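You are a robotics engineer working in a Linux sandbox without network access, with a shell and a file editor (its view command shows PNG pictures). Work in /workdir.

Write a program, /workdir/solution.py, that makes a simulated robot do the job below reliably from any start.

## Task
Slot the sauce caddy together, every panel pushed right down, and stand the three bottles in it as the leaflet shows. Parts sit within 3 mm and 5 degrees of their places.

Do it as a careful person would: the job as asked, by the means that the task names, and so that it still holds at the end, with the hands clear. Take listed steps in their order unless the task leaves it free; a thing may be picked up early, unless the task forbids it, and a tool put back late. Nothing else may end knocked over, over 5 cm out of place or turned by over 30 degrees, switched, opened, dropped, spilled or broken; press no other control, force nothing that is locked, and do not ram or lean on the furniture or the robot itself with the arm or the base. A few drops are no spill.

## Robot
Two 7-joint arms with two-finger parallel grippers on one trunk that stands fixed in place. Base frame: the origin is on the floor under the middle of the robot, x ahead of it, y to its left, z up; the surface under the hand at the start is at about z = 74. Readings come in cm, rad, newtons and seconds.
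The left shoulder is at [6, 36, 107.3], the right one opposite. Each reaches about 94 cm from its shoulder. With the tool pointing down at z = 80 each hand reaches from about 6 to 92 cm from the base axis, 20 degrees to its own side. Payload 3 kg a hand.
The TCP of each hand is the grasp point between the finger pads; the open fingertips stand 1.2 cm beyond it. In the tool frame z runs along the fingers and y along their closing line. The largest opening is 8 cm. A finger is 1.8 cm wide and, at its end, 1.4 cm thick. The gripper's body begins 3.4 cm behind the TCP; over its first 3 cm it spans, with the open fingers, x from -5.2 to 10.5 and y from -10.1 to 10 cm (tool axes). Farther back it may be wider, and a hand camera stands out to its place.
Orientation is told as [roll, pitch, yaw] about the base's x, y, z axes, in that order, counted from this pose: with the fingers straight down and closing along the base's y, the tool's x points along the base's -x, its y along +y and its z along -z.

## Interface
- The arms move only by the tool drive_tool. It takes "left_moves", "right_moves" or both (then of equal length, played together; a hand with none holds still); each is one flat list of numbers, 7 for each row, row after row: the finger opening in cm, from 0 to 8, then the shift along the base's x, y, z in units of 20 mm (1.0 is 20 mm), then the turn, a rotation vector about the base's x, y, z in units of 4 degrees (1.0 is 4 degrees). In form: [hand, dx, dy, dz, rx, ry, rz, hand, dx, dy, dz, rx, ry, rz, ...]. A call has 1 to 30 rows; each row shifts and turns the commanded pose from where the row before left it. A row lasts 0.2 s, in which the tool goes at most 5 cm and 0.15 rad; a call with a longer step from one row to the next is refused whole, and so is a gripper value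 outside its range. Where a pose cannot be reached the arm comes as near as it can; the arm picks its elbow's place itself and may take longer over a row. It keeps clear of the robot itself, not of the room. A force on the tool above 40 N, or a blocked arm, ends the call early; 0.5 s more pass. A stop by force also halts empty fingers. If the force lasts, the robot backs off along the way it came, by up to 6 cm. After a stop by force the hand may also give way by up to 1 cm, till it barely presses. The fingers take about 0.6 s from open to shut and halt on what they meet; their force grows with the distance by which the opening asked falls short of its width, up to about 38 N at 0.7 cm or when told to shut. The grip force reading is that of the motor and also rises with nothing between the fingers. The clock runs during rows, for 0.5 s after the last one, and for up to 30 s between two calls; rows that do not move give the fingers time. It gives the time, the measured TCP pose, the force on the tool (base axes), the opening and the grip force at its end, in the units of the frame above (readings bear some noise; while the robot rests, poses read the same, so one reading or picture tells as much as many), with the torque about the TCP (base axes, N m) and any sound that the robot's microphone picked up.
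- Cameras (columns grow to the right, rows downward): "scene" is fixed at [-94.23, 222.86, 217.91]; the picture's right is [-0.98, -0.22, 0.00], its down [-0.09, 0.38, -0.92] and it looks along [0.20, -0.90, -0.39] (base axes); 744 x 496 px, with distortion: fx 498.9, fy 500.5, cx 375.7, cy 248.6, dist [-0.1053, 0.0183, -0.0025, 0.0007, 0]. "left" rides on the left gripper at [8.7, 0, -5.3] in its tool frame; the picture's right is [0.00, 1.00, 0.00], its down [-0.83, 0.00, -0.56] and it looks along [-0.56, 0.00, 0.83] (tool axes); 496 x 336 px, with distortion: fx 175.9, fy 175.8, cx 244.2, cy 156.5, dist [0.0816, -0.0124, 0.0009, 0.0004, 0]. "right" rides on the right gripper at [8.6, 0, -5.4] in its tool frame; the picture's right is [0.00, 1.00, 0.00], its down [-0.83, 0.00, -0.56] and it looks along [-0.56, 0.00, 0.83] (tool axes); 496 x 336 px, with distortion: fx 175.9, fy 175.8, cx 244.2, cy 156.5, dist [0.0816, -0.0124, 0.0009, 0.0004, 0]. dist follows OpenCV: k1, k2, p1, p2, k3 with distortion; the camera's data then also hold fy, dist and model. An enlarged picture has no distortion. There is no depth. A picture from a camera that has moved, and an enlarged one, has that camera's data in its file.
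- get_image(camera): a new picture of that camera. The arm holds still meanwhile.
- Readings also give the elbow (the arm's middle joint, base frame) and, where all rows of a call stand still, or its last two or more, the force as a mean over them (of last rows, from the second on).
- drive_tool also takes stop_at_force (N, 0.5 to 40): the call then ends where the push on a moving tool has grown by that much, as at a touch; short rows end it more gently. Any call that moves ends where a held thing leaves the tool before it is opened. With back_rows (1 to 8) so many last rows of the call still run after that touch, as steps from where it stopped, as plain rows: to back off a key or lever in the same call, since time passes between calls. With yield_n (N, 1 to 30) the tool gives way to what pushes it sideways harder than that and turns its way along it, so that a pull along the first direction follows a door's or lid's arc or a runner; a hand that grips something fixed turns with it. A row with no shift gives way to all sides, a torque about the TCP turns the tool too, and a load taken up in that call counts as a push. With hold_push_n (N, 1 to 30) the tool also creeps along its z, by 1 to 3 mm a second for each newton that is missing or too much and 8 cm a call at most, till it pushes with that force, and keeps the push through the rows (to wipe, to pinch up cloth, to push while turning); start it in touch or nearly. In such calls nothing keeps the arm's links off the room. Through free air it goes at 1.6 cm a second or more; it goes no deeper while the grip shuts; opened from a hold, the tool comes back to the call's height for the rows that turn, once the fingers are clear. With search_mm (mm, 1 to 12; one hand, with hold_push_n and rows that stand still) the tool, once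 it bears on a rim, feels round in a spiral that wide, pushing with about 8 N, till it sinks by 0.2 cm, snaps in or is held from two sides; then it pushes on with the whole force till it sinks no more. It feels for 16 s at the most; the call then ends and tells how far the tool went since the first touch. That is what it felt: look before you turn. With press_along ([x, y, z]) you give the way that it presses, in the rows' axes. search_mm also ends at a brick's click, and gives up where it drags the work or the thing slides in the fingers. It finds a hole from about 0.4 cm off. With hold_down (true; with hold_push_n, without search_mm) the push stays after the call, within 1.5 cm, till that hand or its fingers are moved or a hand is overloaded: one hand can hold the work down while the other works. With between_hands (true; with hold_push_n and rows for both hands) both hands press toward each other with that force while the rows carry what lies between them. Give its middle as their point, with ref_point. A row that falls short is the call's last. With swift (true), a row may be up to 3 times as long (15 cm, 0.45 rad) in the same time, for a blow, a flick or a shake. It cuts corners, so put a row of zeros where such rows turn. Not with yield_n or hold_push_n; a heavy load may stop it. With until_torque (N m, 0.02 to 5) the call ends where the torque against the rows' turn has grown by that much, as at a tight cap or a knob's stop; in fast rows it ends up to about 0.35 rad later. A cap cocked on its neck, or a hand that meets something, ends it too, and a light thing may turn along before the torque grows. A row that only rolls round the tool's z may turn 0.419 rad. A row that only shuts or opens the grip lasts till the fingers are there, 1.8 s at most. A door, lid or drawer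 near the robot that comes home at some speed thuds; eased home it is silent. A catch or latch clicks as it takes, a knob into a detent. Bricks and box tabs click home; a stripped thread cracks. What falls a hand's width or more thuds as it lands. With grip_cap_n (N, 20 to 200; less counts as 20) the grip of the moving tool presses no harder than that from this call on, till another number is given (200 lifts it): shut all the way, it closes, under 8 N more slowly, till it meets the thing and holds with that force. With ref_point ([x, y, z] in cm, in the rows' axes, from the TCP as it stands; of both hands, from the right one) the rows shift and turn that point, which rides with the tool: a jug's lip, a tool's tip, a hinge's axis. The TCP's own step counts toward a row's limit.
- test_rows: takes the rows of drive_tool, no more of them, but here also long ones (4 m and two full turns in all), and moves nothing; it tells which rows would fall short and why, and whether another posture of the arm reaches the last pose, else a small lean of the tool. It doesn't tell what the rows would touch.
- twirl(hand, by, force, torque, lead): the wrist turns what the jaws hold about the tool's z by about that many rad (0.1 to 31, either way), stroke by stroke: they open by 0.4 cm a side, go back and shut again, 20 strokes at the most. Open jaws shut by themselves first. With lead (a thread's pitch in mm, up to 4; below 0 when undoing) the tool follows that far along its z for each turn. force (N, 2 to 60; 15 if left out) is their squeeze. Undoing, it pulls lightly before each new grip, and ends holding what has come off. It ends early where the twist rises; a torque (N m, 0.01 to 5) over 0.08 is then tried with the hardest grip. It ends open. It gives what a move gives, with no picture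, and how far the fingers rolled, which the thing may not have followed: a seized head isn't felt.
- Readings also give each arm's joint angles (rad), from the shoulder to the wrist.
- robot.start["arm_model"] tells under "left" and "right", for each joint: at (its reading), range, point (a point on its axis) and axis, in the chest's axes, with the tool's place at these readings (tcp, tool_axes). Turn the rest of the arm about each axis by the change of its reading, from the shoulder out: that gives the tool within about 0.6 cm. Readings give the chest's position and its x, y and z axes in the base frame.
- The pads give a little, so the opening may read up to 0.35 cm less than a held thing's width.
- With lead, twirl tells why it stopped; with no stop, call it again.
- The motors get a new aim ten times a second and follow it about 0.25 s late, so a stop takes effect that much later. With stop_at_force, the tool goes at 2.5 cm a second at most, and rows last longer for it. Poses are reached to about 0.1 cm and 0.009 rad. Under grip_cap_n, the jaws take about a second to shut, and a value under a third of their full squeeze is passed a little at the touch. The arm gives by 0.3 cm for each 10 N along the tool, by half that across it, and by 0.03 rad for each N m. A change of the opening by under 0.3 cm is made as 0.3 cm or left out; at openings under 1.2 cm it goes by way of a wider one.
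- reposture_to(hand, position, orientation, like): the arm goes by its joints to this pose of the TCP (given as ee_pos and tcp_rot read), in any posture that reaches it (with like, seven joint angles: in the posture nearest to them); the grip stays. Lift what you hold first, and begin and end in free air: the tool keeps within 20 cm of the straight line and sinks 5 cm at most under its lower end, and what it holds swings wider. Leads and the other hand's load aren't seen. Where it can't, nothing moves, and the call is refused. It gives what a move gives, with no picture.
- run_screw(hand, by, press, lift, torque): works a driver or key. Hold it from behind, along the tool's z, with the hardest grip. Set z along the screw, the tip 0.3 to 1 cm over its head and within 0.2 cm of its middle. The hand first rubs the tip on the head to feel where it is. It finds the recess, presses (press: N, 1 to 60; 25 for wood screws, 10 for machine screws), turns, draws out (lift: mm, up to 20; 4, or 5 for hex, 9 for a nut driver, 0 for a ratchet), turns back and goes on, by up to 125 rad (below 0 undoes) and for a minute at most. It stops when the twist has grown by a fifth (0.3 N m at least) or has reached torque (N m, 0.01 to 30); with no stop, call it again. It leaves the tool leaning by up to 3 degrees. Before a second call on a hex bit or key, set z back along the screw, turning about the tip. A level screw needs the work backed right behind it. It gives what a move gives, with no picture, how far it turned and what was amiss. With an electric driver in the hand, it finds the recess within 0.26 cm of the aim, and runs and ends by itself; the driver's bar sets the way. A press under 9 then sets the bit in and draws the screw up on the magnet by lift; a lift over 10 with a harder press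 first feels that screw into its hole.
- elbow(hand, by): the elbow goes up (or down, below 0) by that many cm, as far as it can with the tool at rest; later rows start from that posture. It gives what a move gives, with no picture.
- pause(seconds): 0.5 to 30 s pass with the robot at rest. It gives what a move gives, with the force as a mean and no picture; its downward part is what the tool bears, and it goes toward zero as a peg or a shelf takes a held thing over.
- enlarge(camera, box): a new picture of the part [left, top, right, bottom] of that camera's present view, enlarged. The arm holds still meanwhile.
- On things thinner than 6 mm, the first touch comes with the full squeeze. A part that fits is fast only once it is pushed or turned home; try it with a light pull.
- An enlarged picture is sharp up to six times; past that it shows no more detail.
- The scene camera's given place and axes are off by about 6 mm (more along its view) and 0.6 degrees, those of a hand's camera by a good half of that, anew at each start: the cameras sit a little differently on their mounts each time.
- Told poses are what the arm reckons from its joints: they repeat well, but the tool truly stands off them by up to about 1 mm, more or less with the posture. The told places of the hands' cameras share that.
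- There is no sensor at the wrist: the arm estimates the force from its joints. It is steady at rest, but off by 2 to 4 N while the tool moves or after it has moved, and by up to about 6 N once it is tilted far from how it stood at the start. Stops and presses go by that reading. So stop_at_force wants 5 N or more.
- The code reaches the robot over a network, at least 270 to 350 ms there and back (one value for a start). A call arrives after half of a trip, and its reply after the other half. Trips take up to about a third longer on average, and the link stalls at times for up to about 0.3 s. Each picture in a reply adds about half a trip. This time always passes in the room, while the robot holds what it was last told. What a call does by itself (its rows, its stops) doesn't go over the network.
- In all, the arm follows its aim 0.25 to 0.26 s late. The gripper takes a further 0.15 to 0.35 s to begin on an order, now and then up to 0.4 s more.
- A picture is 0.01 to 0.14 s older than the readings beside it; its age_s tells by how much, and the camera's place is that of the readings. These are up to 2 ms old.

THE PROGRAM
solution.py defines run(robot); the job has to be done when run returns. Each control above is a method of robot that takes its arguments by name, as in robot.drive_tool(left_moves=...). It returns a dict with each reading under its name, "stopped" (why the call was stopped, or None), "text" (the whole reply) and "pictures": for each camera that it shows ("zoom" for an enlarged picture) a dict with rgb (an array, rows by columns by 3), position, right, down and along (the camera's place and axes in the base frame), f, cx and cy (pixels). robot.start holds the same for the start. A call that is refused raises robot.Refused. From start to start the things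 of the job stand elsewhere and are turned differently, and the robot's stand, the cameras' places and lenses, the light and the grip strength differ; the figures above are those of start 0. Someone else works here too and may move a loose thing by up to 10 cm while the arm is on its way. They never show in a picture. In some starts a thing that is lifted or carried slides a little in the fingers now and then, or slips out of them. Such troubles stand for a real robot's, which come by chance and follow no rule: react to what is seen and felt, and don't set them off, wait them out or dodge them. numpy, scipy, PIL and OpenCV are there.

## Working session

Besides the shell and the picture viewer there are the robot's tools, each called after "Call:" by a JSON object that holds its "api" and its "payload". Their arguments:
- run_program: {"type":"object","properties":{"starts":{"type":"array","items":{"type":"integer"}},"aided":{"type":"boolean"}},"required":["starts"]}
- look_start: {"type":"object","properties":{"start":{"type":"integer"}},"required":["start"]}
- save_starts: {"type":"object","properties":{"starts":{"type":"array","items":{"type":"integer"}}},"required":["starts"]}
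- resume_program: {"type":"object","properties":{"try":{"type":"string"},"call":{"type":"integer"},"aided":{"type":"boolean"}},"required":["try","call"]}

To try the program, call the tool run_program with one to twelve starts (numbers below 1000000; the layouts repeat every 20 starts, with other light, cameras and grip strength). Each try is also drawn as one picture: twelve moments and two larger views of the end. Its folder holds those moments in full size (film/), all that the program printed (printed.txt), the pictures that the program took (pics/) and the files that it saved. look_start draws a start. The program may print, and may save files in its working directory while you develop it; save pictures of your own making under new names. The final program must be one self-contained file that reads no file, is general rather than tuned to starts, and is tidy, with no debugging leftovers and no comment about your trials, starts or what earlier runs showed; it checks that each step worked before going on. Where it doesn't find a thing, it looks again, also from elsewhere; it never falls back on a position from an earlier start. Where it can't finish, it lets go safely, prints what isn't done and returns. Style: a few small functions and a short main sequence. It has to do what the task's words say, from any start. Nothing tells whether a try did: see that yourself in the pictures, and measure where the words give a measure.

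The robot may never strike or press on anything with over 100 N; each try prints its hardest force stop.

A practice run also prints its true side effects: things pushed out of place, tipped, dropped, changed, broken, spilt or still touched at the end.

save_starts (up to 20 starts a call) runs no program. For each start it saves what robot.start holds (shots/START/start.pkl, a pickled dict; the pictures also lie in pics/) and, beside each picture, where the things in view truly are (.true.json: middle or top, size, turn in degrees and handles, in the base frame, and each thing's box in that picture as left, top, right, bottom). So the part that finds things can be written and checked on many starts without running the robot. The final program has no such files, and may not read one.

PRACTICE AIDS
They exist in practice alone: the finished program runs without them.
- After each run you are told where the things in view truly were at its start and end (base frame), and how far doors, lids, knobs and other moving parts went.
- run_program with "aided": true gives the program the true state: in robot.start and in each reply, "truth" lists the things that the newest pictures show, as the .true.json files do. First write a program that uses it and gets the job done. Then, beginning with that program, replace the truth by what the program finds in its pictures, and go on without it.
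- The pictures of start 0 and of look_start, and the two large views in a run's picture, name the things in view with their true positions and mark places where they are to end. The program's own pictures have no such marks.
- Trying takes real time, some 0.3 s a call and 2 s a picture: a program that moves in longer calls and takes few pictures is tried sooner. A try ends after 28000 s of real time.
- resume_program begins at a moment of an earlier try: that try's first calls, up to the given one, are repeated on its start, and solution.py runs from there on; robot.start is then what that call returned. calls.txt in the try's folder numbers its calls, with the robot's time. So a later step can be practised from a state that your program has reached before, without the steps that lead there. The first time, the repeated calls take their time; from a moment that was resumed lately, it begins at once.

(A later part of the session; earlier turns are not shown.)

Call:
{"api": "run_program", "payload": {"starts": [80,83,86,93,96,98], "aided": true}}

```text
start 80: the program ran to its end; ended at 1326 s after 582 calls; force stops 0; side effects: none; picture: runs/042_start80/film.png
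truly, at the start (base frame, cm): caddy floor middle [63.0, -0.6, 74.7], turned 14.0 degrees; end panel middle [51.0, 32.4, 78.2], turned -86.0 degrees; divider panel middle [51.6, 23.2, 78.2], turned -86.0 degrees; divider panel middle [51.9, 18.6, 78.2], turned -86.0 degrees; end panel middle [51.3, 27.8, 78.2], turned -86.0 degrees; side rail middle [50.6, -29.5, 77.7], turned -117.0 degrees; side rail middle [56.0, -32.2, 77.7], turned -117.0 degrees; handle panel middle [63.1, -35.8, 81.5], turned -117.0 degrees; ketchup bottle middle [66.9, 17.2, 82.1], turned 51.0 degrees; mustard bottle middle [71.0, 49.0, 76.4], turned 5.0 degrees; mayonnaise bottle middle [68.9, 26.6, 82.1], turned -86.0 degrees; caddy divider board middle [58.0, 25.9, 75.4], turned -86.0 degrees; sauce caddy leaflet middle [91.3, -6.9, 87.3], turned -97.0 degrees; caddy rail board middle [59.5, -34.0, 75.2], turned -117.0 degrees
truly, at the end (base frame, cm): caddy floor middle [63.3, -0.6, 74.7], turned 14.0 degrees; end panel middle [53.4, -3.1, 77.6], turned 15.0 degrees; divider panel middle [60.0, -1.4, 77.6], turned -165.0 degrees; divider panel middle [66.6, 0.3, 77.6], turned -165.0 degrees; end panel middle [73.2, 2.0, 77.6], turned -165.0 degrees; side rail middle [61.8, 5.5, 78.2], turned -166.0 degrees; side rail middle [64.9, -6.6, 78.2], turned -166.0 degrees; handle panel middle [63.3, -0.5, 82.0], turned -166.0 degrees; ketchup bottle middle [69.1, 4.2, 82.6], turned 19.0 degrees; mustard bottle middle [62.5, 2.6, 82.6], turned 177.0 degrees; mayonnaise bottle middle [55.9, 0.8, 82.6], turned -42.0 degrees; caddy rail board middle [59.5, -34.0, 75.2], turned -117.0 degrees; caddy divider board middle [58.0, 25.9, 75.4], turned -86.0 degrees; dehumidifier fan middle [73.0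, -79.0, 91.0], turned to -0.0 degrees (shut 0.0, open 360.0)
truly, parts that move: dehumidifier fan turns from 0 (shut) to 360 (open) degrees: -0 at the start, -0 to -0 on the way, -0 at the end
Setback: the caddy is no longer where it was.
Setback: the caddy is no longer where it was.
Setback: the left hand was stopped on its way.
Setback: the left hand was stopped on its way.
Setback: the handle panel is no longer where it was.
Setback: the caddy is no longer where it was.
The left arm keeps its posture: it found no way there; nothing moved
The left arm keeps its posture: it found no way there; nothing moved
Setback: the mustard bottle is no longer where it was.

start 83: the program ran to its end; ended at 1148 s after 487 calls; force stops 0; side effects: none; picture: runs/042_start83/film.png
truly, at the start (base frame, cm): caddy floor middle [65.6, -1.9, 74.7], turned -90.0 degrees; end panel middle [51.3, 33.7, 78.2], turned -90.0 degrees; divider panel middle [51.3, 24.5, 78.2], turned -90.0 degrees; divider panel middle [51.3, 19.9, 78.2], turned -90.0 degrees; end panel middle [51.3, 29.1, 78.2], turned -90.0 degrees; side rail middle [51.6, -31.3, 77.7], turned -90.0 degrees; side rail middle [57.6, -31.2, 77.7], turned -90.0 degrees; handle panel middle [65.6, -31.2, 81.5], turned -90.0 degrees; ketchup bottle middle [68.7, 19.2, 82.1], turned -90.0 degrees; mustard bottle middle [65.2, 48.4, 76.4], turned 2.0 degrees; mayonnaise bottle middle [68.8, 26.7, 82.1], turned -90.0 degrees; caddy divider board middle [57.8, 26.8, 75.4], turned -90.0 degrees; caddy rail board middle [61.6, -31.2, 75.2], turned -90.0 degrees; sauce caddy leaflet middle [90.0, -7.2, 87.3], turned -87.0 degrees
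truly, at the end (base frame, cm): caddy floor middle [65.6, -2.0, 74.7], turned -90.0 degrees; end panel middle [65.7, -12.2, 77.6], turned -90.0 degrees; divider panel middle [65.7, 1.4, 77.6], turned -90.0 degrees; divider panel middle [65.7, -5.4, 77.6], turned -90.0 degrees; end panel middle [65.6, 8.2, 77.6], turned -90.0 degrees; side rail middle [71.8, -1.9, 78.2], turned -90.0 degrees; side rail middle [59.5, -1.9, 78.2], turned -90.0 degrees; handle panel middle [65.7, -1.9, 82.0], turned -90.0 degrees; ketchup bottle middle [62.5, 4.8, 82.6], turned -135.0 degrees; mustard bottle middle [62.5, -2.0, 82.6], turned -75.0 degrees; mayonnaise bottle middle [62.5, -8.7, 82.6], turned -158.0 degrees; caddy rail board middle [61.4, -31.2, 75.2], turned -90.0 degrees; caddy divider board middle [57.8, 27.1, 75.4], turned -91.0 degrees; dehumidifier fan middle [73.0, -79.0, 91.0], turned to -0.0 degrees (shut 0.0, open 360.0)
truly, parts that move: dehumidifier fan turns from 0 (shut) to 360 (open) degrees: -0 at the start, -0 to -0 on the way, -0 at the end
Setback: the caddy is no longer where it was.
Setback: the divider panel is no longer where it was.
Setback: the side rail is not felt to be right down.
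Setback: the caddy is no longer where it was.
The left arm keeps its posture: it found no way there; nothing moved
The left arm keeps its posture: it found no way there; nothing moved
Setback: the mayonnaise bottle is no longer where it was.

start 86: the program ran to its end; ended at 1163 s after 519 calls; force stops 1, the hardest at 43 N; side effects: none; picture: runs/042_start86/film.png
truly, at the start (base frame, cm): caddy floor middle [69.6, -5.3, 74.7], turned -178.0 degrees; end panel middle [57.4, 33.3, 78.2], turned -97.0 degrees; divider panel middle [56.3, 24.1, 78.2], turned -97.0 degrees; divider panel middle [55.8, 19.6, 78.2], turned -97.0 degrees; end panel middle [56.8, 28.7, 78.2], turned -97.0 degrees; side rail middle [57.1, -29.4, 77.7], turned -101.0 degrees; side rail middle [63.0, -30.6, 77.7], turned -101.0 degrees; handle panel middle [70.9, -32.1, 81.5], turned -101.0 degrees; ketchup bottle middle [70.7, 15.1, 82.1], turned 54.0 degrees; mustard bottle middle [72.9, 34.7, 82.1], turned 89.0 degrees; mayonnaise bottle middle [74.0, 24.4, 82.1], turned -97.0 degrees; caddy divider board middle [63.0, 25.7, 75.4], turned -97.0 degrees; caddy rail board middle [66.9, -31.3, 75.2], turned -101.0 degrees; sauce caddy leaflet middle [95.2, -13.8, 87.3], turned -93.0 degrees
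truly, at the end (base frame, cm): caddy floor middle [64.2, -11.5, 74.7], turned -179.0 degrees; end panel middle [74.4, -11.3, 77.6], turned -179.0 degrees; divider panel middle [60.8, -11.6, 77.6], turned -179.0 degrees; divider panel middle [67.6, -11.5, 77.6], turned -179.0 degrees; end panel middle [54.0, -11.7, 77.6], turned 1.0 degrees; side rail middle [64.3, -17.7, 78.2], turned -179.0 degrees; side rail middle [64.1, -5.4, 78.2], turned -179.0 degrees; handle panel middle [64.2, -11.6, 82.0], turned -179.0 degrees; ketchup bottle middle [71.1, -8.4, 82.6], turned 24.0 degrees; mustard bottle middle [64.2, -8.2, 82.6], turned 34.0 degrees; mayonnaise bottle middle [57.4, -8.5, 82.6], turned -4.0 degrees; caddy rail board middle [67.0, -33.4, 75.2], turned -97.0 degrees
Setback: the caddy is no longer where it was.
Setback: the left hand was stopped on its way.
Setback: the caddy is no longer where it was.
Setback: the handle panel is no longer where it was.
Setback: the side rail is no longer where it was.
Setback: the ketchup bottle is no longer where it was.
Setback: the caddy is no longer where it was.
Setback: the mayonnaise bottle stands 4 mm off its place.
Setback: the mustard bottle stands 5 mm off its place.

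start 93: the program ran to its end; ended at 1134 s after 498 calls; force stops 0; side effects: none; picture: runs/042_start93/film.png
truly, at the start (base frame, cm): caddy floor middle [54.9, -3.9, 74.7], turned 87.0 degrees; end panel middle [43.5, 30.9, 78.2], turned -90.0 degrees; divider panel middle [43.5, 21.7, 78.2], turned -90.0 degrees; divider panel middle [43.5, 17.1, 78.2], turned -90.0 degrees; end panel middle [43.5, 26.3, 78.2], turned -90.0 degrees; side rail middle [40.0, -30.6, 77.7], turned -114.0 degrees; side rail middle [45.5, -33.0, 77.7], turned -114.0 degrees; handle panel middle [52.8, -36.3, 81.5], turned -114.0 degrees; ketchup bottle middle [58.0, 15.8, 82.1], turned -122.0 degrees; mustard bottle middle [55.0, 46.3, 76.4], turned 1.0 degrees; mayonnaise bottle middle [61.0, 24.0, 82.1], turned -90.0 degrees; sauce caddy leaflet middle [79.0, -3.9, 87.3], turned -93.0 degrees; caddy divider board middle [50.0, 24.0, 75.4], turned -90.0 degrees; caddy rail board middle [49.1, -34.7, 75.2], turned -114.0 degrees
truly, at the end (base frame, cm): caddy floor middle [54.9, -4.0, 74.7], turned 87.0 degrees; end panel middle [54.3, -14.2, 77.6], turned -94.0 degrees; divider panel middle [55.1, -0.6, 77.6], turned -94.0 degrees; divider panel middle [54.7, -7.4, 77.6], turned -94.0 degrees; end panel middle [55.5, 6.2, 77.6], turned -94.0 degrees; side rail middle [61.1, -4.3, 78.2], turned 86.0 degrees; side rail middle [48.7, -3.6, 78.2], turned -94.0 degrees; handle panel middle [54.9, -4.0, 82.0], turned -94.0 degrees; ketchup bottle middle [52.4, 3.1, 82.6], turned -72.0 degrees; mustard bottle middle [51.8, -3.9, 82.6], turned 114.0 degrees; mayonnaise bottle middle [51.3, -10.6, 82.6], turned -156.0 degrees; caddy rail board middle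 [49.1, -34.6, 75.2], turned -114.0 degrees; caddy divider board middle [50.0, 24.2, 75.4], turned -90.0 degrees; dehumidifier fan middle [63.0, -84.0, 91.0], turned to -0.0 degrees (shut 0.0, open 360.0)
truly, parts that move: dehumidifier fan turns from 0 (shut) to 360 (open) degrees: -0 at the start, -0 to -0 on the way, -0 at the end
Setback: the caddy is no longer where it was.
Setback: neither hand gets the end panel to its place as it is held.
Setback: the side rail is not felt to be right down.
Setback: the ketchup bottle is no longer where it was.
Setback: the caddy is no longer where it was.

start 96: the program ran to its end; ended at 1074 s after 482 calls; force stops 0; side effects: none; picture: runs/042_start96/film.png
truly, at the start (base frame, cm): caddy floor middle [49.8, -14.1, 74.7], turned -99.0 degrees; divider panel middle [37.1, 11.2, 78.2], turned -88.0 degrees; divider panel middle [37.2, 6.6, 78.2], turned -88.0 degrees; side rail middle [36.4, -41.6, 77.7], turned -90.0 degrees; side rail middle [42.4, -41.6, 77.7], turned -90.0 degrees; handle panel middle [50.4, -41.6, 81.5], turned -90.0 degrees; ketchup bottle middle [58.4, 4.3, 82.1], turned 178.0 degrees; mustard bottle middle [69.3, 25.9, 76.4], turned 92.0 degrees; mayonnaise bottle middle [54.5, 13.9, 82.1], turned -88.0 degrees; sauce caddy leaflet middle [75.2, -13.5, 87.3], turned -91.0 degrees; caddy rail board middle [46.4, -41.6, 75.2], turned -90.0 degrees; caddy divider board middle [43.5, 13.6, 75.4], turned -88.0 degrees
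truly, at the end (base frame, cm): caddy floor middle [49.9, -14.1, 74.7], turned -99.0 degrees; end panel middle [48.3, -24.2, 77.6], turned -99.0 degrees; divider panel middle [50.5, -10.8, 77.6], turned -99.0 degrees; divider panel middle [49.4, -17.5, 77.6], turned -99.0 degrees; end panel middle [51.5, -4.0, 77.6], turned -99.0 degrees; side rail middle [56.1, -15.0, 78.2], turned -99.0 degrees; side rail middle [43.8, -13.2, 78.2], turned -99.0 degrees; handle panel middle [49.9, -14.1, 82.0], turned -99.0 degrees; ketchup bottle middle [48.0, -6.8, 82.6], turned 143.0 degrees; mustard bottle middle [46.7, -13.7, 82.6], turned -91.0 degrees; mayonnaise bottle middle [45.9, -20.3, 82.6], turned -131.0 degrees; caddy rail board middle [46.4, -41.6, 75.2], turned -90.0 degrees
Setback: the caddy is no longer where it was.
Setback: the divider panel is no longer where it was.
Setback: the caddy is no longer where it was.
Setback: the mustard bottle is no longer where it was.
Setback: the caddy is no longer where it was.
Setback: the mayonnaise bottle stands 3 mm off its place.

start 98: the program ran to its end; ended at 2705 s after 1285 calls; force stops 0; side effects: none; picture: runs/042_start98/film.png
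truly, at the start (base frame, cm): caddy floor middle [68.9, -16.1, 74.7], turned -86.0 degrees; end panel middle [56.2, 21.4, 78.2], turned -92.0 degrees; divider panel middle [55.8, 12.2, 78.2], turned -92.0 degrees; divider panel middle [55.7, 7.6, 78.2], turned -92.0 degrees; end panel middle [56.0, 16.8, 78.2], turned -92.0 degrees; side rail middle [57.3, -45.7, 77.7], turned -94.0 degrees; side rail middle [63.3, -46.1, 77.7], turned -94.0 degrees; handle panel middle [71.2, -46.7, 81.5], turned -94.0 degrees; ketchup bottle middle [77.7, 6.0, 82.1], turned -91.0 degrees; mustard bottle middle [74.2, 24.5, 82.1], turned -13.0 degrees; mayonnaise bottle middle [73.4, 13.8, 82.1], turned -92.0 degrees; caddy divider board middle [62.4, 14.2, 75.4], turned -92.0 degrees; caddy rail board middle [67.3, -46.4, 75.2], turned -94.0 degrees; pie box front wall middle [65.0, -14.0, 62.1], turned to 0.0 degrees (shut 90.0, open 0.0)
truly, at the end (base frame, cm): caddy floor middle [72.8, -12.4, 74.7], turned -53.0 degrees; end panel middle [77.3, -19.0, 78.8], turned -75.0 degrees; divider panel middle [75.6, -12.4, 78.7], turned -74.0 degrees; divider panel middle [73.9, -5.8, 78.7], turned -74.0 degrees; end panel middle [72.1, 0.7, 78.6], turned -75.0 degrees; side rail middle [48.1, -1.7, 77.4], turned -90.0 degrees; side rail middle [63.3, -46.1, 77.7], turned -94.0 degrees; handle panel middle [74.8, -9.1, 83.1], turned -75.0 degrees; ketchup bottle middle [77.7, 6.1, 82.1], turned -91.0 degrees; mustard bottle middle [74.2, 24.5, 82.1], turned -13.0 degrees; mayonnaise bottle middle [73.4, 13.8, 82.1], turned -92.0 degrees; caddy rail board middle [67.3, -46.4, 75.2], turned -94.0 degrees
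truly, parts that move: pie box front wall turns from 90 (shut) to 0 (open) degrees: 0 at the start, 0 to 0 on the way, 0 at the end; dehumidifier fan turns from 0 (shut) to 360 (open) degrees: -0 at the start, -0 to -0 on the way, -0 at the end
Setback: the right hand was stopped on its way.
Setback: the caddy is no longer where it was.
Setback: the handle panel is no longer where it was.
Setback: the caddy is no longer where it was.
Setback: neither hand gets the side rail to its place as it is held.
Setback: neither hand gets the side rail to its place as it is held.
Setback: neither hand gets the side rail to its place as it is held.
Setback: neither hand gets the side rail to its place as it is held.
Setback: neither hand gets the side rail to its place as it is held.
Setback: the right hand was stopped on its way.
Setback: the right hand was stopped on its way.
Setback: neither hand gets the side rail to its place as it is held.
Setback: neither hand gets the side rail to its place as it is held.
Setback: the left hand was stopped on its way.
Setback: the left hand was stopped on its way.
Stopped: the left hand was stopped on its way. Not done: side rail, side rail, ketchup bottle, mustard bottle, mayonnaise bottle
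```

```bash
cd /workdir && ls && ls runs | tail -20 && wc -l src/*.py && cat build.sh
```

```text
build.sh
dev
pics
runs
shots
solution.py
src
start0
039_start63
040_start66
041_start68
041_start69
041_start70
041_start71
041_start72
041_start73
041_start74
041_start75
041_start76
041_start77
041_start78
041_start79
042_start80
042_start83
042_start86
042_start93
042_start96
042_start98
  266 src/a_geometry.py
  147 src/b1_view.py
  171 src/b2_search.py
  155 src/c_arm.py
  282 src/d_bench.py
  258 src/e_plan.py
  419 src/f_work.py
 1698 total
#!/bin/bash
# build.sh dev [extra] | final
cd /workdir
if [ "$1" = final ]; then cat src/*.py | grep -v '#dbg$' > solution.py
else cat src/*.py dev/hook.py $2 > solution.py; fi
python3 -c "import runpy; runpy.run_path('/workdir/solution.py')" && wc -l solution.py
```

```bash
cd /workdir && python3 dev/digest.py 042_start98 | cut -c1-260 | head -120
```

```text
##### 042_start98
 f:han(71,-47,75 t0 0.65 e0.1) f:sid(57,-46,75 t0 0.84 e0.1) f:sid(63,-46,75 t0 0.82 e0.1) f:div(56,12,76 t0 0.69 e0.2) f:div(56,8,76 t0 0.65 e0.2) f:end(56,22,76 t0 0.76 e0.2) f:end(56,17,76 t0 0.71 e0.2) f:ket(78,6,75 t0 0.79 e0.2) f:mus(74,25,75 t0 0.81 e0.
```

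```bash
cd /workdir && python3 dev/digest.py 042_start98 | fold -w 220 | head -60; cat dev/seg.sh; ls runs/042_start98; cat dev/x_move.py
```

```text
##### 042_start98
 f:han(71,-47,75 t0 0.65 e0.1) f:sid(57,-46,75 t0 0.84 e0.1) f:sid(63,-46,75 t0 0.82 e0.1) f:div(56,12,76 t0 0.69 e0.2) f:div(56,8,76 t0 0.65 e0.2) f:end(56,22,76 t0 0.76 e0.2) f:end(56,17,76 t0 0.71 e0.2) f:ket(78,6,75 
t0 0.79 e0.2) f:mus(74,25,75 t0 0.81 e0.1) f:may(73,14,75 t0 0.8 e0.1) | div MOVED@76( carry , 0) [1 4 3] SLIP@77 f:div(68,-11,76 t90 0.65 e0.2) l12 MEET !133[caddy is no longer where it was] fc0.85 room | end L2.04 h@21
8(0.69 e0.1 #2) | han MOVED@262( take , 4) [-0 -4 -10] !264[handle is no longer where it was] f:han(71,-47,75 t0 0.7 e0.1) | sid MOVED@318( carry , 5) [-0 6 -18] !320[caddy is no longer where it was] fc0.59 ASIDE@335 !33
9[neither hand gets rail to its plac] f:sid(76,-70,74 t0 0.78 e0.1) r38 MEET MEET MEET MEET MEET ASIDE@461 !465[neither hand gets rail to its plac] f:sid(94,35,74 t0 0.77 e0.2) l39 MEET MEET MEET MEET MEET ASIDE@588 !592
[neither hand gets rail to its plac] f:sid(82,-70,74 t0 0.78 e0.2) r37 MEET MEET MEET MEET MEET ASIDE@716 !720[neither hand gets rail to its plac] f:sid(94,35,74 t0 0.77 e0.1) l39 MEET MEET MEET MEET h@823(0.62 e0.6 #1) 
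h@826(0.69 e0.6 #0) MEET h@830(0.66 e0.6 #0) h@841(0.62 e0.7 #0) ASIDE@843 !847[neither hand gets rail to its plac] f:sid(83,-70,74 t0 0.77 e0.1) r43 SLIP@878 f:sid(81,-70,74 t0 0.8 e0.1) r37 MEET MEET MEET SLIP@968 f:si
d(48,2,75 t4 0.82 e0.2) l39 MEET MEET MEET h@1064(0.55 e0.7 #0) h@1067(0.58 e1.0 #1) ASIDE@1068 !1072[neither hand gets rail to its plac] f:sid(80,-70,74 t0 0.79 e0.2) r44 MEET MEET MEET MEET MEET ASIDE@1196 SLIP@1197 !1
200[neither hand gets rail to its plac] f:sid(95,35,74 t0 0.76 e0.2) l45 SLIP@1229 f:sid(95,35,74 t0 0.75 e0.2) l51 MEET SLIP@1277 real 4641 s cpu 1245 s
#!/bin/bash
# seg.sh RUN FROM TO : compact log between call numbers
awk -F'|' -v a=$2 -v b=$3 '$1+0>=a && $1+0<=b' /workdir/runs/$1/log.txt | grep -v "  pic \|  review" | sed "s/  */ /g; s/\[ /[/g; s/ \]/]/g; s/{'stop_at_force': \([0-9]*\)}/f\1/; s/STOP stopped in row \([0-9]*\) ([a-z ]*): the force on the tool changed.*/TOUCH\1/; s/STOP stopped in row \([0-9]*\) ([a-z ]*): the held thing left[^[]*/LEFT\1 /; s/drive //" | cut -c1-${4:-190}
calls.txt
film
film.png
log.pkl
log.txt
pics
printed.txt
solution.py

_PLAN = {}
def _setup(robot):
    rng = _seed(robot)
    def shift():
        a, r = rng.uniform(0, 2 * np.pi), rng.uniform(3, 10)
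        return r * np.cos(a), r * np.sin(a), rng.uniform(-20, 20)
    _PLAN["take", int(rng.integers(7, 10))] = shift()
    _PLAN["take", int(rng.integers(0, 7))] = shift()
    _PLAN["carry", 0] = shift()
    _PLAN[str(rng.choice(["carry", "carry", "press"])), int(rng.integers(1, 7))] = shift()
    _PLAN["carry", int(rng.integers(7, 10))] = shift()
    dbg("moves", {k: np.round(v).tolist() for k, v in _PLAN.items()})
_SETUP.append(_setup)
def _shifted(T, key):
    if key not in _PLAN: return T
    x, y, yaw = _PLAN.pop(key); dbg("MOVED", key, np.array([x, y, yaw]))
    return pose(x, y) @ T @ pose(yaw=yaw)
_carry, _take, _press = carry, take, press
def carry(bench, arm, goal):
    T = _shifted(bench.floor, ("carry", bench.parts.index(arm.part)))
    goal = T @ inv(bench.floor) @ goal; bench.floor = T
    _carry(bench, arm, goal)
def take(bench, arm, part, grip, solids):
    if upright(part.pose): part.pose = _shifted(part.pose, ("take", bench.parts.index(part)))
    _take(bench, arm, part, grip, solids)
def press(bench, part):
    bench.floor = _shifted(bench.floor, ("press", bench.parts.index(part)))
    _press(bench, part)
```

```bash
cd /workdir && cat src/f_work.py
```

```text
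# ---------------------------------------------------------------- the steps

def take(bench, arm, part, grip, solids):
    """Check from above that the part is still there, go in and grip it."""
    arm.opening, views = opening(grip), []
    arm.travel(arm.above(backed(part.pose @ grip.pose, 10), bench.safe), bench.safe)
    for height in (4.2, 0):
        views.append(arm.look())
        share, T = match(views, part, part.pose, solids)
        dbg("  pick view", T, share, "true", true(part, T))  #dbg
        if share < MATCH:
            part.lose(part.pose)
            raise Trouble(f"the {part.name} is no longer where it was")
        part.pose = T
        if height:
            look_about(bench, views, part)
            arm.go(backed(T @ grip.pose, 8), backed(T @ grip.pose, height))
    hand = part.pose @ grip.pose
    if arm.drive(backed(hand, 3), backed(hand, 1), step=1, stop_at_force=8):
        arm.feel(hand, 6, 0.2)
    arm.grip(0)
    bench.tried.append(hand)
    if abs(arm.width - grip.width) > 0.35:
        arm.release()
        part.lose(part.pose)
        raise Trouble(f"the fingers did not close on the {part.name}")
    held = inv(arm.measured) @ part.pose
    held = turning(held[:3, :3] @ np.rint(grip.pose[:3, 1]), (0, 1, 0)) @ held  # the pads set it square
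    arm.part, arm.held, arm.span = part, pose(y=-(held @ grip.pose)[1, 3]) @ held, grip.width
    part.pose, part.offers = None, 0


def look_about(bench, views, part):
    """Make sure that the things around a part stand where they stood."""
    known = len(bench.loose())
    bench.review(views, but=part)
    if len(bench.loose()) < known:
        raise Trouble(f"something near the {part.name} has been moved")


def pick(bench, arm, part, grip):
    """Grip a resting part, lift it a little and see that it comes along."""
    take(bench, arm, part, grip, bench.solids(part))
    gripped = arm.aim @ arm.held
    arm.go(raised(arm.aim, 3), step=1.5)
    measure_hold(arm, arm.look())
    if gripped[2, 2] > 0.999 and (arm.aim @ arm.held - gripped)[2, 3] < 1.7:
        arm.lower(arm.aim[2, 3] - 3, 6)
        part.lose(gripped)
        arm.release()
        raise Trouble(f"the {part.name} slid down in the fingers")


def measure_hold(arm, view):
    """Find how the held part lies in the fingers: as it was gripped, or else slid down or swung."""
    part, frame = arm.part, righted(view.hand)
    if not arm.holds():
        raise Trouble(f"the {part.name} slipped out of the fingers")

    def attempt(slide, swing, play, doubt, skew=0):
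        T = frame @ pose(z=-slide, pitch=swing, roll=skew) @ inv(frame) @ view.hand @ arm.held
        spread = (play, 0.1 + abs(skew) / 50, 0.8, 0.5, 10 * play, 0.05 + abs(skew) / 2)
        T, share = fit([view], part.shape, T, spread, frame=frame, edge_on=True)
        return share - doubt, T

    steady = part.shape is BOTTLE and (arm.span > part.width or (view.hand @ arm.held)[2, 2] > 0.999)
    doubt = 0.01 if part.shape is CROSS else 0.18 if steady else 0.07
    found = [attempt(0, 0, 0, 0), attempt(0, 0, 0.8, doubt)]
    found += [attempt(slide, 0, 0.3, doubt + 0.04) for slide in (1.2, 2.2)]
    found += [attempt(slide, swing, 0.8, doubt + 0.05) for slide in (0, 1.2) for swing in (-12, 12, -26, 26, -45, 45)]
    if part.shape is not BOTTLE and arm.span > part.width:  # a panel that is pinched by its edges may lie askew
        found += [attempt(0, 0, play, doubt + 0.03, skew) for skew in (-10, 10) for play in (0.2, 0.8)]
    share, T = max(found, key=lambda f: f[0])
    arm.held = inv(view.hand) @ T
    dbg("  held", arm.held, share, "true", true(part, T), [f[0] for f in found].index(share))  #dbg


def hand_over(bench, giver):
    """Pass the held part to the other hand, which takes it by its top; tell whether there was a way."""
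    part, taker = giver.part, bench.other(giver)
    bench.use(giver).go(giver.above(giver.aim, bench.safe))
    measure_hold(giver, giver.look())
    hold = inv(giver.held)
    options = sorted(meetings(bench, giver, hold, takes(bench, taker, part)), key=lambda option: option[0])
    for cost, T, grip in options[:12]:
        if cost < np.inf and giver.reaches(T @ hold):
            giver.travel(T @ hold, bench.safe)
            if taker.reaches(backed(T @ grip.pose, 10), T @ grip.pose):
                dbg("meeting", cost, T @ hold, T @ grip.pose, grip.pose)  #dbg
                measure_hold(giver, giver.look())
                part.pose, part.offers = giver.measured @ giver.held, part.offers + 1
                take(bench, taker, part, grip, body(giver.measured) + fingers(giver.measured, giver.width))
                giver.release()
                giver.go(giver.aim @ pose(z=6))
                measure_hold(taker, taker.look())
                return True
    return False


def carry(bench, arm, goal):
    """Take the held part to the goal, only as high over the things on the way as it has to go."""
    points, way = bench.obstacles(), []
    for T in arm.way((arm.aim, goal), 1.6, 4):
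        near, low = points[norm(points[:, :2] - T[:2, 3], axis=1) < 25], arm.above(T, bench.table + 3.4)
        T = arm.above(T, bench.safe)
        while T[2, 3] - 1 > low[2, 3] and clearance(
                body(raised(T, -1)) + [(arm.part.shape, raised(T, -1) @ arm.held)], near) > 1.5:
            T = raised(T, -1)
        way.append(T)
    heights = np.array([T[2, 3] for T in way] + [goal[2, 3]])
    way = [raised(T, heights[max(0, i - 2):i + 3].max() - T[2, 3]) for i, T in enumerate(way)]
    dbg("  carry", np.array([T[2, 3] for T in way[::3]]).round())  #dbg
    arm.go(*way[:-1:2], way[-1])


def inspect(bench, arm):
    """Measure, in one picture, how the part lies in the fingers and where the caddy stands."""
    view = arm.look()
    measure_hold(arm, view)
    measure_caddy(bench, [view], arm.part.shape, view.hand @ arm.held)


def measure_caddy(bench, views, shape, T):
    """Measure the caddy in views that also show a shape at a pose."""
    bench.caddy_lost = not bench.sight_caddy(views, [(shape, T)])
    if bench.caddy_lost:
        raise Trouble("the caddy is no longer where it was")


def sweep(arm, reach):
    """Press the part on lightly and move it from side to side, for it to drop into its slots."""
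    pressed = raised(arm.aim, -0.3)
    arm.drive(*[pressed @ pose(y=side * reach) for side in (0, 1, -1, 0)], step=0.07)


def insert(bench, arm, seat):
    """Carry the held part to its seat (in the floor's frame) and push it in, a little to one end if it jams."""
    part = arm.part
    entry = TAB if part.shape is CROSS else PANEL_HEIGHT
    carry(bench, arm, raised(bench.floor @ seat @ inv(arm.held), entry + 3))
    inspect(bench, arm)
    for nudge in (0, 0.2, -0.2, 0, 0.4, -0.4):
        arm.go(raised(bench.floor @ seat @ inv(arm.held), entry + 1.5))
        inspect(bench, arm)
        hand = bench.floor @ seat @ pose(nudge * (part.shape is not BOTTLE)) @ inv(arm.held)
        arm.go(raised(hand, entry + 0.5))
        dbg("  aim", hand, "off", inv(bench.floor @ seat) @ arm.measured @ arm.held)  #dbg
        height = hand[2, 3] + (part.short or -0.5)
        left = arm.lower(height, 7)
        for reach in (0.2, 0.4):
            if left > 0.9 and arm.holds():
                sweep(arm, reach)
                left = arm.lower(height, 9)
        dbg("  left", left)  #dbg
        if not arm.holds():
            raise Trouble(f"the {part.name} slipped out of the fingers")
        if left < 0.9:
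            return
    raise Trouble(f"the {part.name} does not go in")


def make_room(bench, arm):
    """Draw the caddy nearer, by the panel just set in it, if a seat is out of reach or close to the leaflet."""
    points = Group(bench.leaflet).filling(0.6) if bench.leaflet else np.zeros((0, 3))

    def cost(pull):
        return pull / 2 + max(min(best_target(bench, bench.arms[part.side], part, grip.pose,
                                              [pose(-pull) @ T for T in seats(bench, part)], points)[0]
                                  for grip in seat_grips(part)) for part in bench.parts if not part.placed)

    if cost(0) > 5:
        drawn = pose(-min((0, 1.5, 3, 4.5), key=cost))
        dbg("  make room", drawn)  #dbg
        arm.go(drawn @ raised(arm.aim, 0.1), step=0.4)
        bench.floor = drawn @ bench.floor


def press(bench, part):
    """Push a seated panel right down with shut fingers, and feel that it stands no higher than it should."""
    xs, top = {CROSS: ([3.1, -3.1], PANEL_HEIGHT), HANDLE: ([0], 13.2), RAIL: ([10.2, -10.2], PANEL_HEIGHT)}[part.shape]
    points, proud = bench.obstacles(), []
    for x in xs:
        hands = [bench.floor @ part.seat @ pose(x, 0, top + 1.2, yaw) for yaw in (0, 90, 180, 270)]
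        cost, arm, hand = cheapest((strain(bench, arm, raised(T, 0.3), 0, points) + apart(T, arm.aim)[1] / 60
                                    + 10 * (arm.side != part.side), arm, T)
                                   for T in hands for arm in bench.arms.values())
        if cost < np.inf:
            if bench.use(arm).opening:
                arm.grip(0)
            near = part.shape is CROSS and apart(hand, arm.aim)[0] < 9 and apart(hand, arm.aim)[1] < 15
            arm.travel(raised(hand, 0.8 + part.short), hand[2, 3] if near else bench.safe)
            for force in (14, 28):
                height = arm.lower(hand[2, 3] - 1.0, force) - 1.0
                if height < 0.25:
                    break
            proud.append(height)
            arm.go(raised(hand, 2))
    dbg("  proud", np.array(proud))  #dbg
    if not proud or np.abs(proud).max() > 0.4:
        part.lose(bench.floor @ part.seat)
        bench.caddy_lost = True
        raise Trouble(f"the {part.name} is not felt to be right down")


def check_bottle(bench, part):
    """Look whether the bottle stands in the middle of its compartment; if not, it counts as loose again."""
    arm, views = bench.use(bench.arms[part.side]), []
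    for aside in (-3.5, 3.5):
        arm.travel(arm.above(bench.floor @ part.lookout @ pose(y=aside), bench.safe), bench.safe)
        views.append(arm.look())
    part.lose(bench.floor @ part.seat)
    measure_caddy(bench, views, BOTTLE, bench.floor @ part.seat)
    T, share = fit(views, BOTTLE, bench.floor @ part.seat, (0.8, 0.8, 0.05, 0, 0, 0), bench.solids())
    off = norm((T - bench.floor @ part.seat)[:2, 3])
    dbg("  bottle", inv(bench.floor) @ T, share, off, true(part, T))  #dbg
    if share < MATCH:
        raise Trouble(f"the {part.name} is not seen to stand in its place")
    part.pose, part.placed = T, off < 0.2
    if not part.placed:
        raise Trouble(f"the {part.name} stands {off * 10:.0f} mm off its place")


def set_down(bench, arm, target):
    """Put the held part down at a pose outside the caddy."""
    part = arm.part
    bench.use(arm).travel(arm.above(target @ inv(arm.held), bench.safe), bench.safe)
    measure_hold(arm, arm.look())
    arm.go(raised(target @ inv(arm.held), 3))
    arm.lower(arm.aim[2, 3] - 4, 6)
    part.pose = target
    arm.release()


def stand_up(bench, part):
    """Stand a lying bottle up where it stood before, or else where it lies, if a hand can."""
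    x, y, z = apply(part.pose, [(0, 0, 6)])[0]
    spot = pose(x, y, z - 2.4) if part.stood is None else part.stood
    way = plan_move(bench, part, fallen_grips(part), [spot @ S for S in part.symmetries])
    if way:
        pick(bench, way[0], part, way[1])
        set_down(bench, way[0], way[2])


def put_aside(bench, arm):
    """Lay the held part down on a clear spot of the table."""
    for down in spots_aside(bench, arm):
        if bench.use(arm).reaches(arm.above(down, bench.safe), down):
            dbg("put aside", down)  #dbg
            arm.drive(*arm.crossing(raised(down, 4), bench.safe), raised(down, 4))
            break
    arm.lower(arm.above(raised(arm.aim, -50), bench.table - 0.5)[2, 3], 6)
    arm.part.lose(arm.measured @ arm.held)
    arm.release()


def shove(bench, arm, hand, move):
    """Push the foot of a leaning panel toward what it leans on, for it to tip flat onto that."""
    arm.lower(hand[2, 3] - 0.3, 6)
    arm.go(raised(arm.aim, 0.1))
    arm.feel(pose(*move) @ arm.aim, 8, 0.3)
    arm.go(pose(*-0.6 * unit(move)) @ arm.aim)


def drag(bench, arm, hand, move):
    """Put shut fingers on a fallen part and draw it along."""
    arm.lower(hand[2, 3] - 1, 6)
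    shift, count = move * (1, 1, 0), round(norm(move[:2]) / 1.5)
    for _ in range(count):
        on_top = arm.measured[2, 3] > hand[2, 3] + move[2] - 0.9
        push = dict(hold_push_n=8, press_along=[0, 0, -1]) if on_top else dict(stop_at_force=15)
        if not arm.drive(pose(*shift / count) @ arm.aim, step=0.4, **push):
            break
        arm.aim = raised(arm.aim, arm.measured[2, 3] - arm.aim[2, 3])


def loosen(bench, part):
    """Shift a fallen part so that there is more room for a grip, and see how it lies then."""
    for planner, action in ((plan_shove, shove), (plan_drag, drag)):
        if way := planner(bench, part):
            arm, hand, move = way
            dbg(action.__name__, arm.side, hand, move)  #dbg
            part.drags.append(unit(move * (1, 1, 0)))
            arm.opening = 0
            bench.use(arm).travel(raised(hand, 3), bench.safe)
            action(bench, arm, hand, move)
            arm.go(raised(arm.aim, 3), step=1)
            part.lose(pose(*move) @ part.pose)
            return bench.hunt(part)
    raise Trouble(f"no grip on the {part.name} leaves the hand room")


def fetch(bench, part):
    """Take a part up, if possible so that the same hand can set it in its place."""
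    for _ in range(4):
        way = plan_move(bench, part, seat_grips(part), seats(bench, part))
        if not way and part.shape is BOTTLE and not upright(part.pose):
            stand_up(bench, part)
            way = plan_move(bench, part, seat_grips(part), seats(bench, part))
        way = way or plan_hand_over(bench, part)
        if way:
            return pick(bench, way[0], part, way[1])
        part.delays += 1
        if upright(part.pose) or next_part(bench) is not part:
            break
        loosen(bench, part)
    raise Trouble(f"no grip on the {part.name} leaves the hand room")


def ready(bench, part):
    """Get the part into a hand that can set it in its place; returns the arm and the seat."""
    if not bench.holder(part):
        fetch(bench, part)
    for _ in range(5):
        arm = bench.use(bench.holder(part))
        hold = inv(arm.held)
        cost, target = best_target(bench, arm, part, hold, seats(bench, part), bench.obstacles())
        dbg("  seat", cost)  #dbg
        suits = cost < np.inf and arm.span == part.width
        if suits and arm.reaches(arm.above(target @ hold, bench.safe), target @ hold):
            return arm, inv(bench.floor) @ target
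        if suits and arm.wound_up():
            bench.park(arm)
        elif part.offers > 1 or not hand_over(bench, arm):
            break
    put_aside(bench, bench.holder(part))
    raise Trouble(f"neither hand gets the {part.name} to its place as it is held")


def place(bench, part):
    """Put a part in its place and check that it sits there."""
    if not part.placed:
        arm, seat = ready(bench, part)
        for other in bench.parts:  # bottles stand loose, so each is checked anew once another has come near
            other.done &= other.shape is not BOTTLE
        insert(bench, arm, seat)
        part.placed, part.side = True, arm.side
        if part.shape is CROSS:
            make_room(bench, arm)
        part.lookout = inv(bench.floor) @ arm.aim @ pose(z=4)
        arm.release()
    if part.shape is BOTTLE:
        check_bottle(bench, part)
    else:
        press(bench, part)
    part.done = True


def recover(bench):
    """After a setback, find out what the hands still hold, and lift them clear."""
    for arm in bench.arms.values():
        if arm.part:
            arm.grip(0)
            arm.part.pose = None
            if not arm.holds():
                arm.part.lose(arm.measured @ arm.held)
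                arm.release()
        if not arm.part:
            arm.go(arm.above(arm.aim, bench.safe), step=1.5)


def take_stock(bench):
    """Find again what has gone from its place."""
    if bench.caddy_lost:
        bench.find_caddy(bench.looker(bench.floor[:2, 3]))
    if not any(arm.part for arm in bench.arms.values()):
        for part in bench.missing():
            bench.hunt(part)


def next_part(bench):
    """The part whose turn it is; a bottle that is hard to get at waits for the others."""
    left = [p for p in bench.parts if not p.done]
    return min([p for p in left if p is left[0] or p.shape is left[0].shape is BOTTLE],
               key=lambda p: (not bench.holder(p), p.placed, p.delays), default=None)


def assemble(bench):
    """Place all parts in turn, and make up for setbacks."""
    troubled = False
    while part := next_part(bench):
        dbg("=====", part.name)  #dbg
        try:
            if troubled:
                recover(bench)
            take_stock(bench)
            place(bench, part)
            troubled = False
        except Trouble as trouble:
            print(f"Setback: {trouble}.")
            dbg("TROUBLE", trouble)  #dbg
            troubled, part.setbacks = True, part.setbacks + 1
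            if any(p.setbacks >= PATIENCE for p in bench.parts):
                raise


def clear_hands(bench):
    """Put down what the hands still hold, and move both away from the work."""
    recover(bench)
    for arm in bench.arms.values():
        if arm.part:
            put_aside(bench, arm)
    for arm in bench.arms.values():
        bench.park(arm)


def run(robot):
    bench = Bench(robot)
    try:
        for side in ("right", "left"):
            bench.find_leaflet(bench.calibrate(bench.arms[side]))
            bench.survey(bench.arms[side])
        assemble(bench)
    except (Trouble, robot.Refused) as trouble:
        print(f"Stopped: {trouble}. Not done:", ", ".join(p.name for p in bench.parts if not p.done))
    for _ in range(3):
        try:
            return clear_hands(bench)
        except (Trouble, robot.Refused) as trouble:
            print(f"The hands are not parked: {trouble}.")
```

```bash
cd /workdir && dev/seg.sh 042_start98 296 345 230; sed -n 1,30p runs/042_start98/printed.txt | cut -c1-300
```

```text
296|681 r 12 [64.83 -18.66 96.61] [92.93 0.17 -0.11] F [1.6, -0.3, -1.5] w 0.61 39.6 
297|681 held [2.56 -0.08 -11.99 0.14 -0.11 0.02] 0.7 true [-0.08 0.13 -0.02] t0 0
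297|681 floor [64.74 -16.19 74.58 -86.73 -0. 0.] 0.79
298|686 r 1 [64.89 -18.64 94.36] [92.93 0.06 -0.23] F [0.8, -0.1, -0.5] w 0.61 39.3 
299|686 held [2.56 -0.08 -12.03 0.08 -0.11 0.03] 0.76 true [-0.12 0.15 -0.02] t0 0
299|686 floor [64.73 -16.17 74.57 -86.75 -0. 0.] 0.8
300|690 r 1 [64.9 -18.66 93.41] [92.93 0.06 -0.23] F [0.6, -1.0, -1.5] w 0.61 39.1 
300|690 aim [64.78 -18.71 87.3 93.17 0.11 -0.03] off [0.05 -0.17 6.11 -0.24 -0.06 -0.2]
301|695 r 21 f7 [64.87 -18.65 87.45] [92.93 0.06 -0.11] F [-0.4, -0.3, -0.1] w 0.61 38.7 TOUCH20
301|695 left 0.65
302|697 r 4 [64.87 -18.65 87.46] [92.93 0.06 -0.11] F [-0.2, -0.4, 0.1] w 1.81 0.1 
303|698 r 3 [64.91 -18.68 91.39] [92.93 0.06 -0.11] F [1.9, -0.9, -1.0] w 1.81 0.0 
304|700 r 4 [64.91 -18.67 91.4] [92.93 0.06 -0.11] F [1.8, -0.9, -0.7] w 0.0 30.1 
305|702 r 3 [64.74 -16.17 90.44] [93.51 0.23 -0.11] F [-0.1, -0.2, -0.1] w 0.0 30.1 
306|704 r 9 f14 [64.77 -16.17 89.79] [93.51 0.23 0.] F [0.9, 1.0, 0.3] w 0.0 30.2 TOUCH8
307|706 r 1 [64.75 -16.18 91.64] [92.99 0.17 0.] F [0.4, -0.2, -1.5] w 0.0 30.2 
307|706 proud [0.12]
307|706 ===== side rail
308|706 plan side rail right 4.45 grip [-8.3 0. 4.7 0. -15. 0.] pick [56.66 -54.11 79.51 85.92 -15. 0.] place [71.39 -24.11 79.97 93.25 -15. 0.] 3 3
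309|710 r 14 [56.71 -54.12 92.92] [85.6 -15.01 0.] F [0.5, 0.0, -1.1] w 2.6 0.1 
310|710 pick view [57.3 -45.78 74.81 85.96 -0. 0.] 0.84 true [-0. 0.08 0.09] t0
311|712 r 4 [56.71 -54.08 83.68] [85.6 -15.18 0.11] F [1.6, -0.7, -0.5] w 2.6 0.0 
312|712 pick view [57.3 -45.76 74.81 86.01 -0. 0.] 0.86 true [-0. 0.06 0.09] t0
313|715 r 4 f8 [56.73 -54.03 80.5] [85.6 -15.07 0.11] F [0.7, 0.4, 0.3] w 2.6 0.1 
314|717 r 5 f6 [56.69 -54. 79.53] [85.6 -15.07 0.11] F [0.8, 0.0, -0.6] w 2.6 0.1 
315|719 r 4 [56.68 -54. 79.55] [85.6 -15.07 0.11] F [0.6, -0.2, -0.4] w 0.61 39.0 
316|720 r 2 [56.72 -54.02 82.44] [85.6 -15.01 0.17] F [1.1, -1.0, -1.9] w 0.61 38.8 
317|720 held [6.76 -0.06 -6.67 0.18 15.07 0.03] 0.67 true [0.02 0.1 0.05] t0 0
317|720 seat 2.4
318|720 MOVED ('carry', 5) [-0.24 6.62 -18.27]
318|720 carry [83. 84. 85. 87. 87. 87. 88. 89. 89.]
319|727 r 14 [68.27 -19.07 89.15] [74.6 -15.18 0.] F [1.5, -1.0, -1.1] w 0.61 39.0 
320|727 held [6.78 -0.03 -6.61 0.31 15.07 0.07] 0.65 true [0.02 0.16 0.25] t2 0
320|727 floor [65.42 -9.32 74.49 -105.91 -0. 0.] 0.19
320|727 TROUBLE the caddy is no longer where it was
320|727 ===== side rail
321|731 l 1 [44. 50.11 107.94] [-0.11 -0.11 0.23] F [0.8, -1.7, -0.4] w 0.0 29.7 
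322|733 r 4 [68.26 -19.1 89.19] [74.6 -15.3 0.] F [0.8, -0.8, -1.0] w 0.61 39.3 
323|737 r 15 [43.97 -49.97 107.99] [-0.34 -0.23 0.23] F [0.1, 0.3, -1.5] w 0.61 39.2 
325|740 l 13 [46.9 14.1 105.97] [0. 4.93 0.29] F [0.1, -1.9, 2.2] w 0.0 30.8 
327|744 l 13 [44. 50.2 107.95] [-0.29 0.29 0.] F [-2.2, -2.6, -0.2] w 0.0 30.1 
328|745 l 1 [43.95 49.95 107.97] [0.29 -0.17 0.11] F [0.4, -1.9, -0.6] w 0.0 30.1 
330|750 l 17 [51.03 -0.01 105.99] [0.11 4.81 0.4] F [0.1, -1.8, -0.8] w 0.0 30.4 
331|750 find_caddy [74.73 -9.14 75.99 -75.32 -0. 0.] 0.59
332|785 l 17 [43.96 49.97 107.94] [0.17 -0.29 0.29] F [0.2, -2.7, -0.2] w 0.0 30.2 
332|785 seat inf
333|786 r 1 [44.01 -49.95 107.99] [-0.23 -0.23 0.23] F [0.2, -0.4, -0.5] w 0.61 38.9 
334|786 held [6.97 -0.07 -6.69 0.13 14.04 0.08] 0.64 true [-0.07 0.14 0.16] t14 1
335|786 put aside [67.93 -69.92 78.8 0.01 -14.04 -0.05]
336|795 r 15 [67.9 -69.91 82.87] [-0.23 -14.32 0.] F [1.5, 0.5, -0.6] w 0.61 39.0 
337|800 r 16 f6 [67.93 -69.85 78.62] [-0.11 -14.32 0.11] F [1.1, -0.8, 0.1] w 0.61 38.9 TOUCH16
338|802 r 4 [67.93 -69.85 78.62] [-0.11 -14.32 0.11] F [1.2, -0.8, 0.2] w 1.81 0.0 
339|803 r 3 [66.88 -69.81 82.45] [-0.23 -14.32 0.11] F [1.2, -0.2, 1.2] w 1.81 0.1 
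339|803 TROUBLE neither hand gets the side rail to its place as it is held
339|803 ===== side rail
340|804 l 1 [43.98 49.92 107.94] [0.23 -0.29 0.4] F [1.4, -1.9, -0.8] w 0.0 30.2 
341|806 r 7 [66.91 -69.81 92.86] [-0.11 -14.32 0.11] F [1.5, -0.6, 0.0] w 1.81 0.1 
343|809 r 8 [63.37 -51.84 95.98] [-15.01 -10.03 0.] F [0.8, 0.3, -0.5] w 1.81 0.1 
Setback: the right hand was stopped on its way.
Setback: the caddy is no longer where it was.
Setback: the handle panel is no longer where it was.
Setback: the caddy is no longer where it was.
Setback: neither hand gets the side rail to its place as it is held.
Setback: neither hand gets the side rail to its place as it is held.
Setback: neither hand gets the side rail to its place as it is held.
Setback: neither hand gets the side rail to its place as it is held.
Setback: neither hand gets the side rail to its place as it is held.
Setback: the right hand was stopped on its way.
Setback: the right hand was stopped on its way.
Setback: neither hand gets the side rail to its place as it is held.
Setback: neither hand gets the side rail to its place as it is held.
Setback: the left hand was stopped on its way.
Setback: the left hand was stopped on its way.
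Stopped: the left hand was stopped on its way. Not done: side rail, side rail, ketchup bottle, mustard bottle, mayonnaise bottle
```

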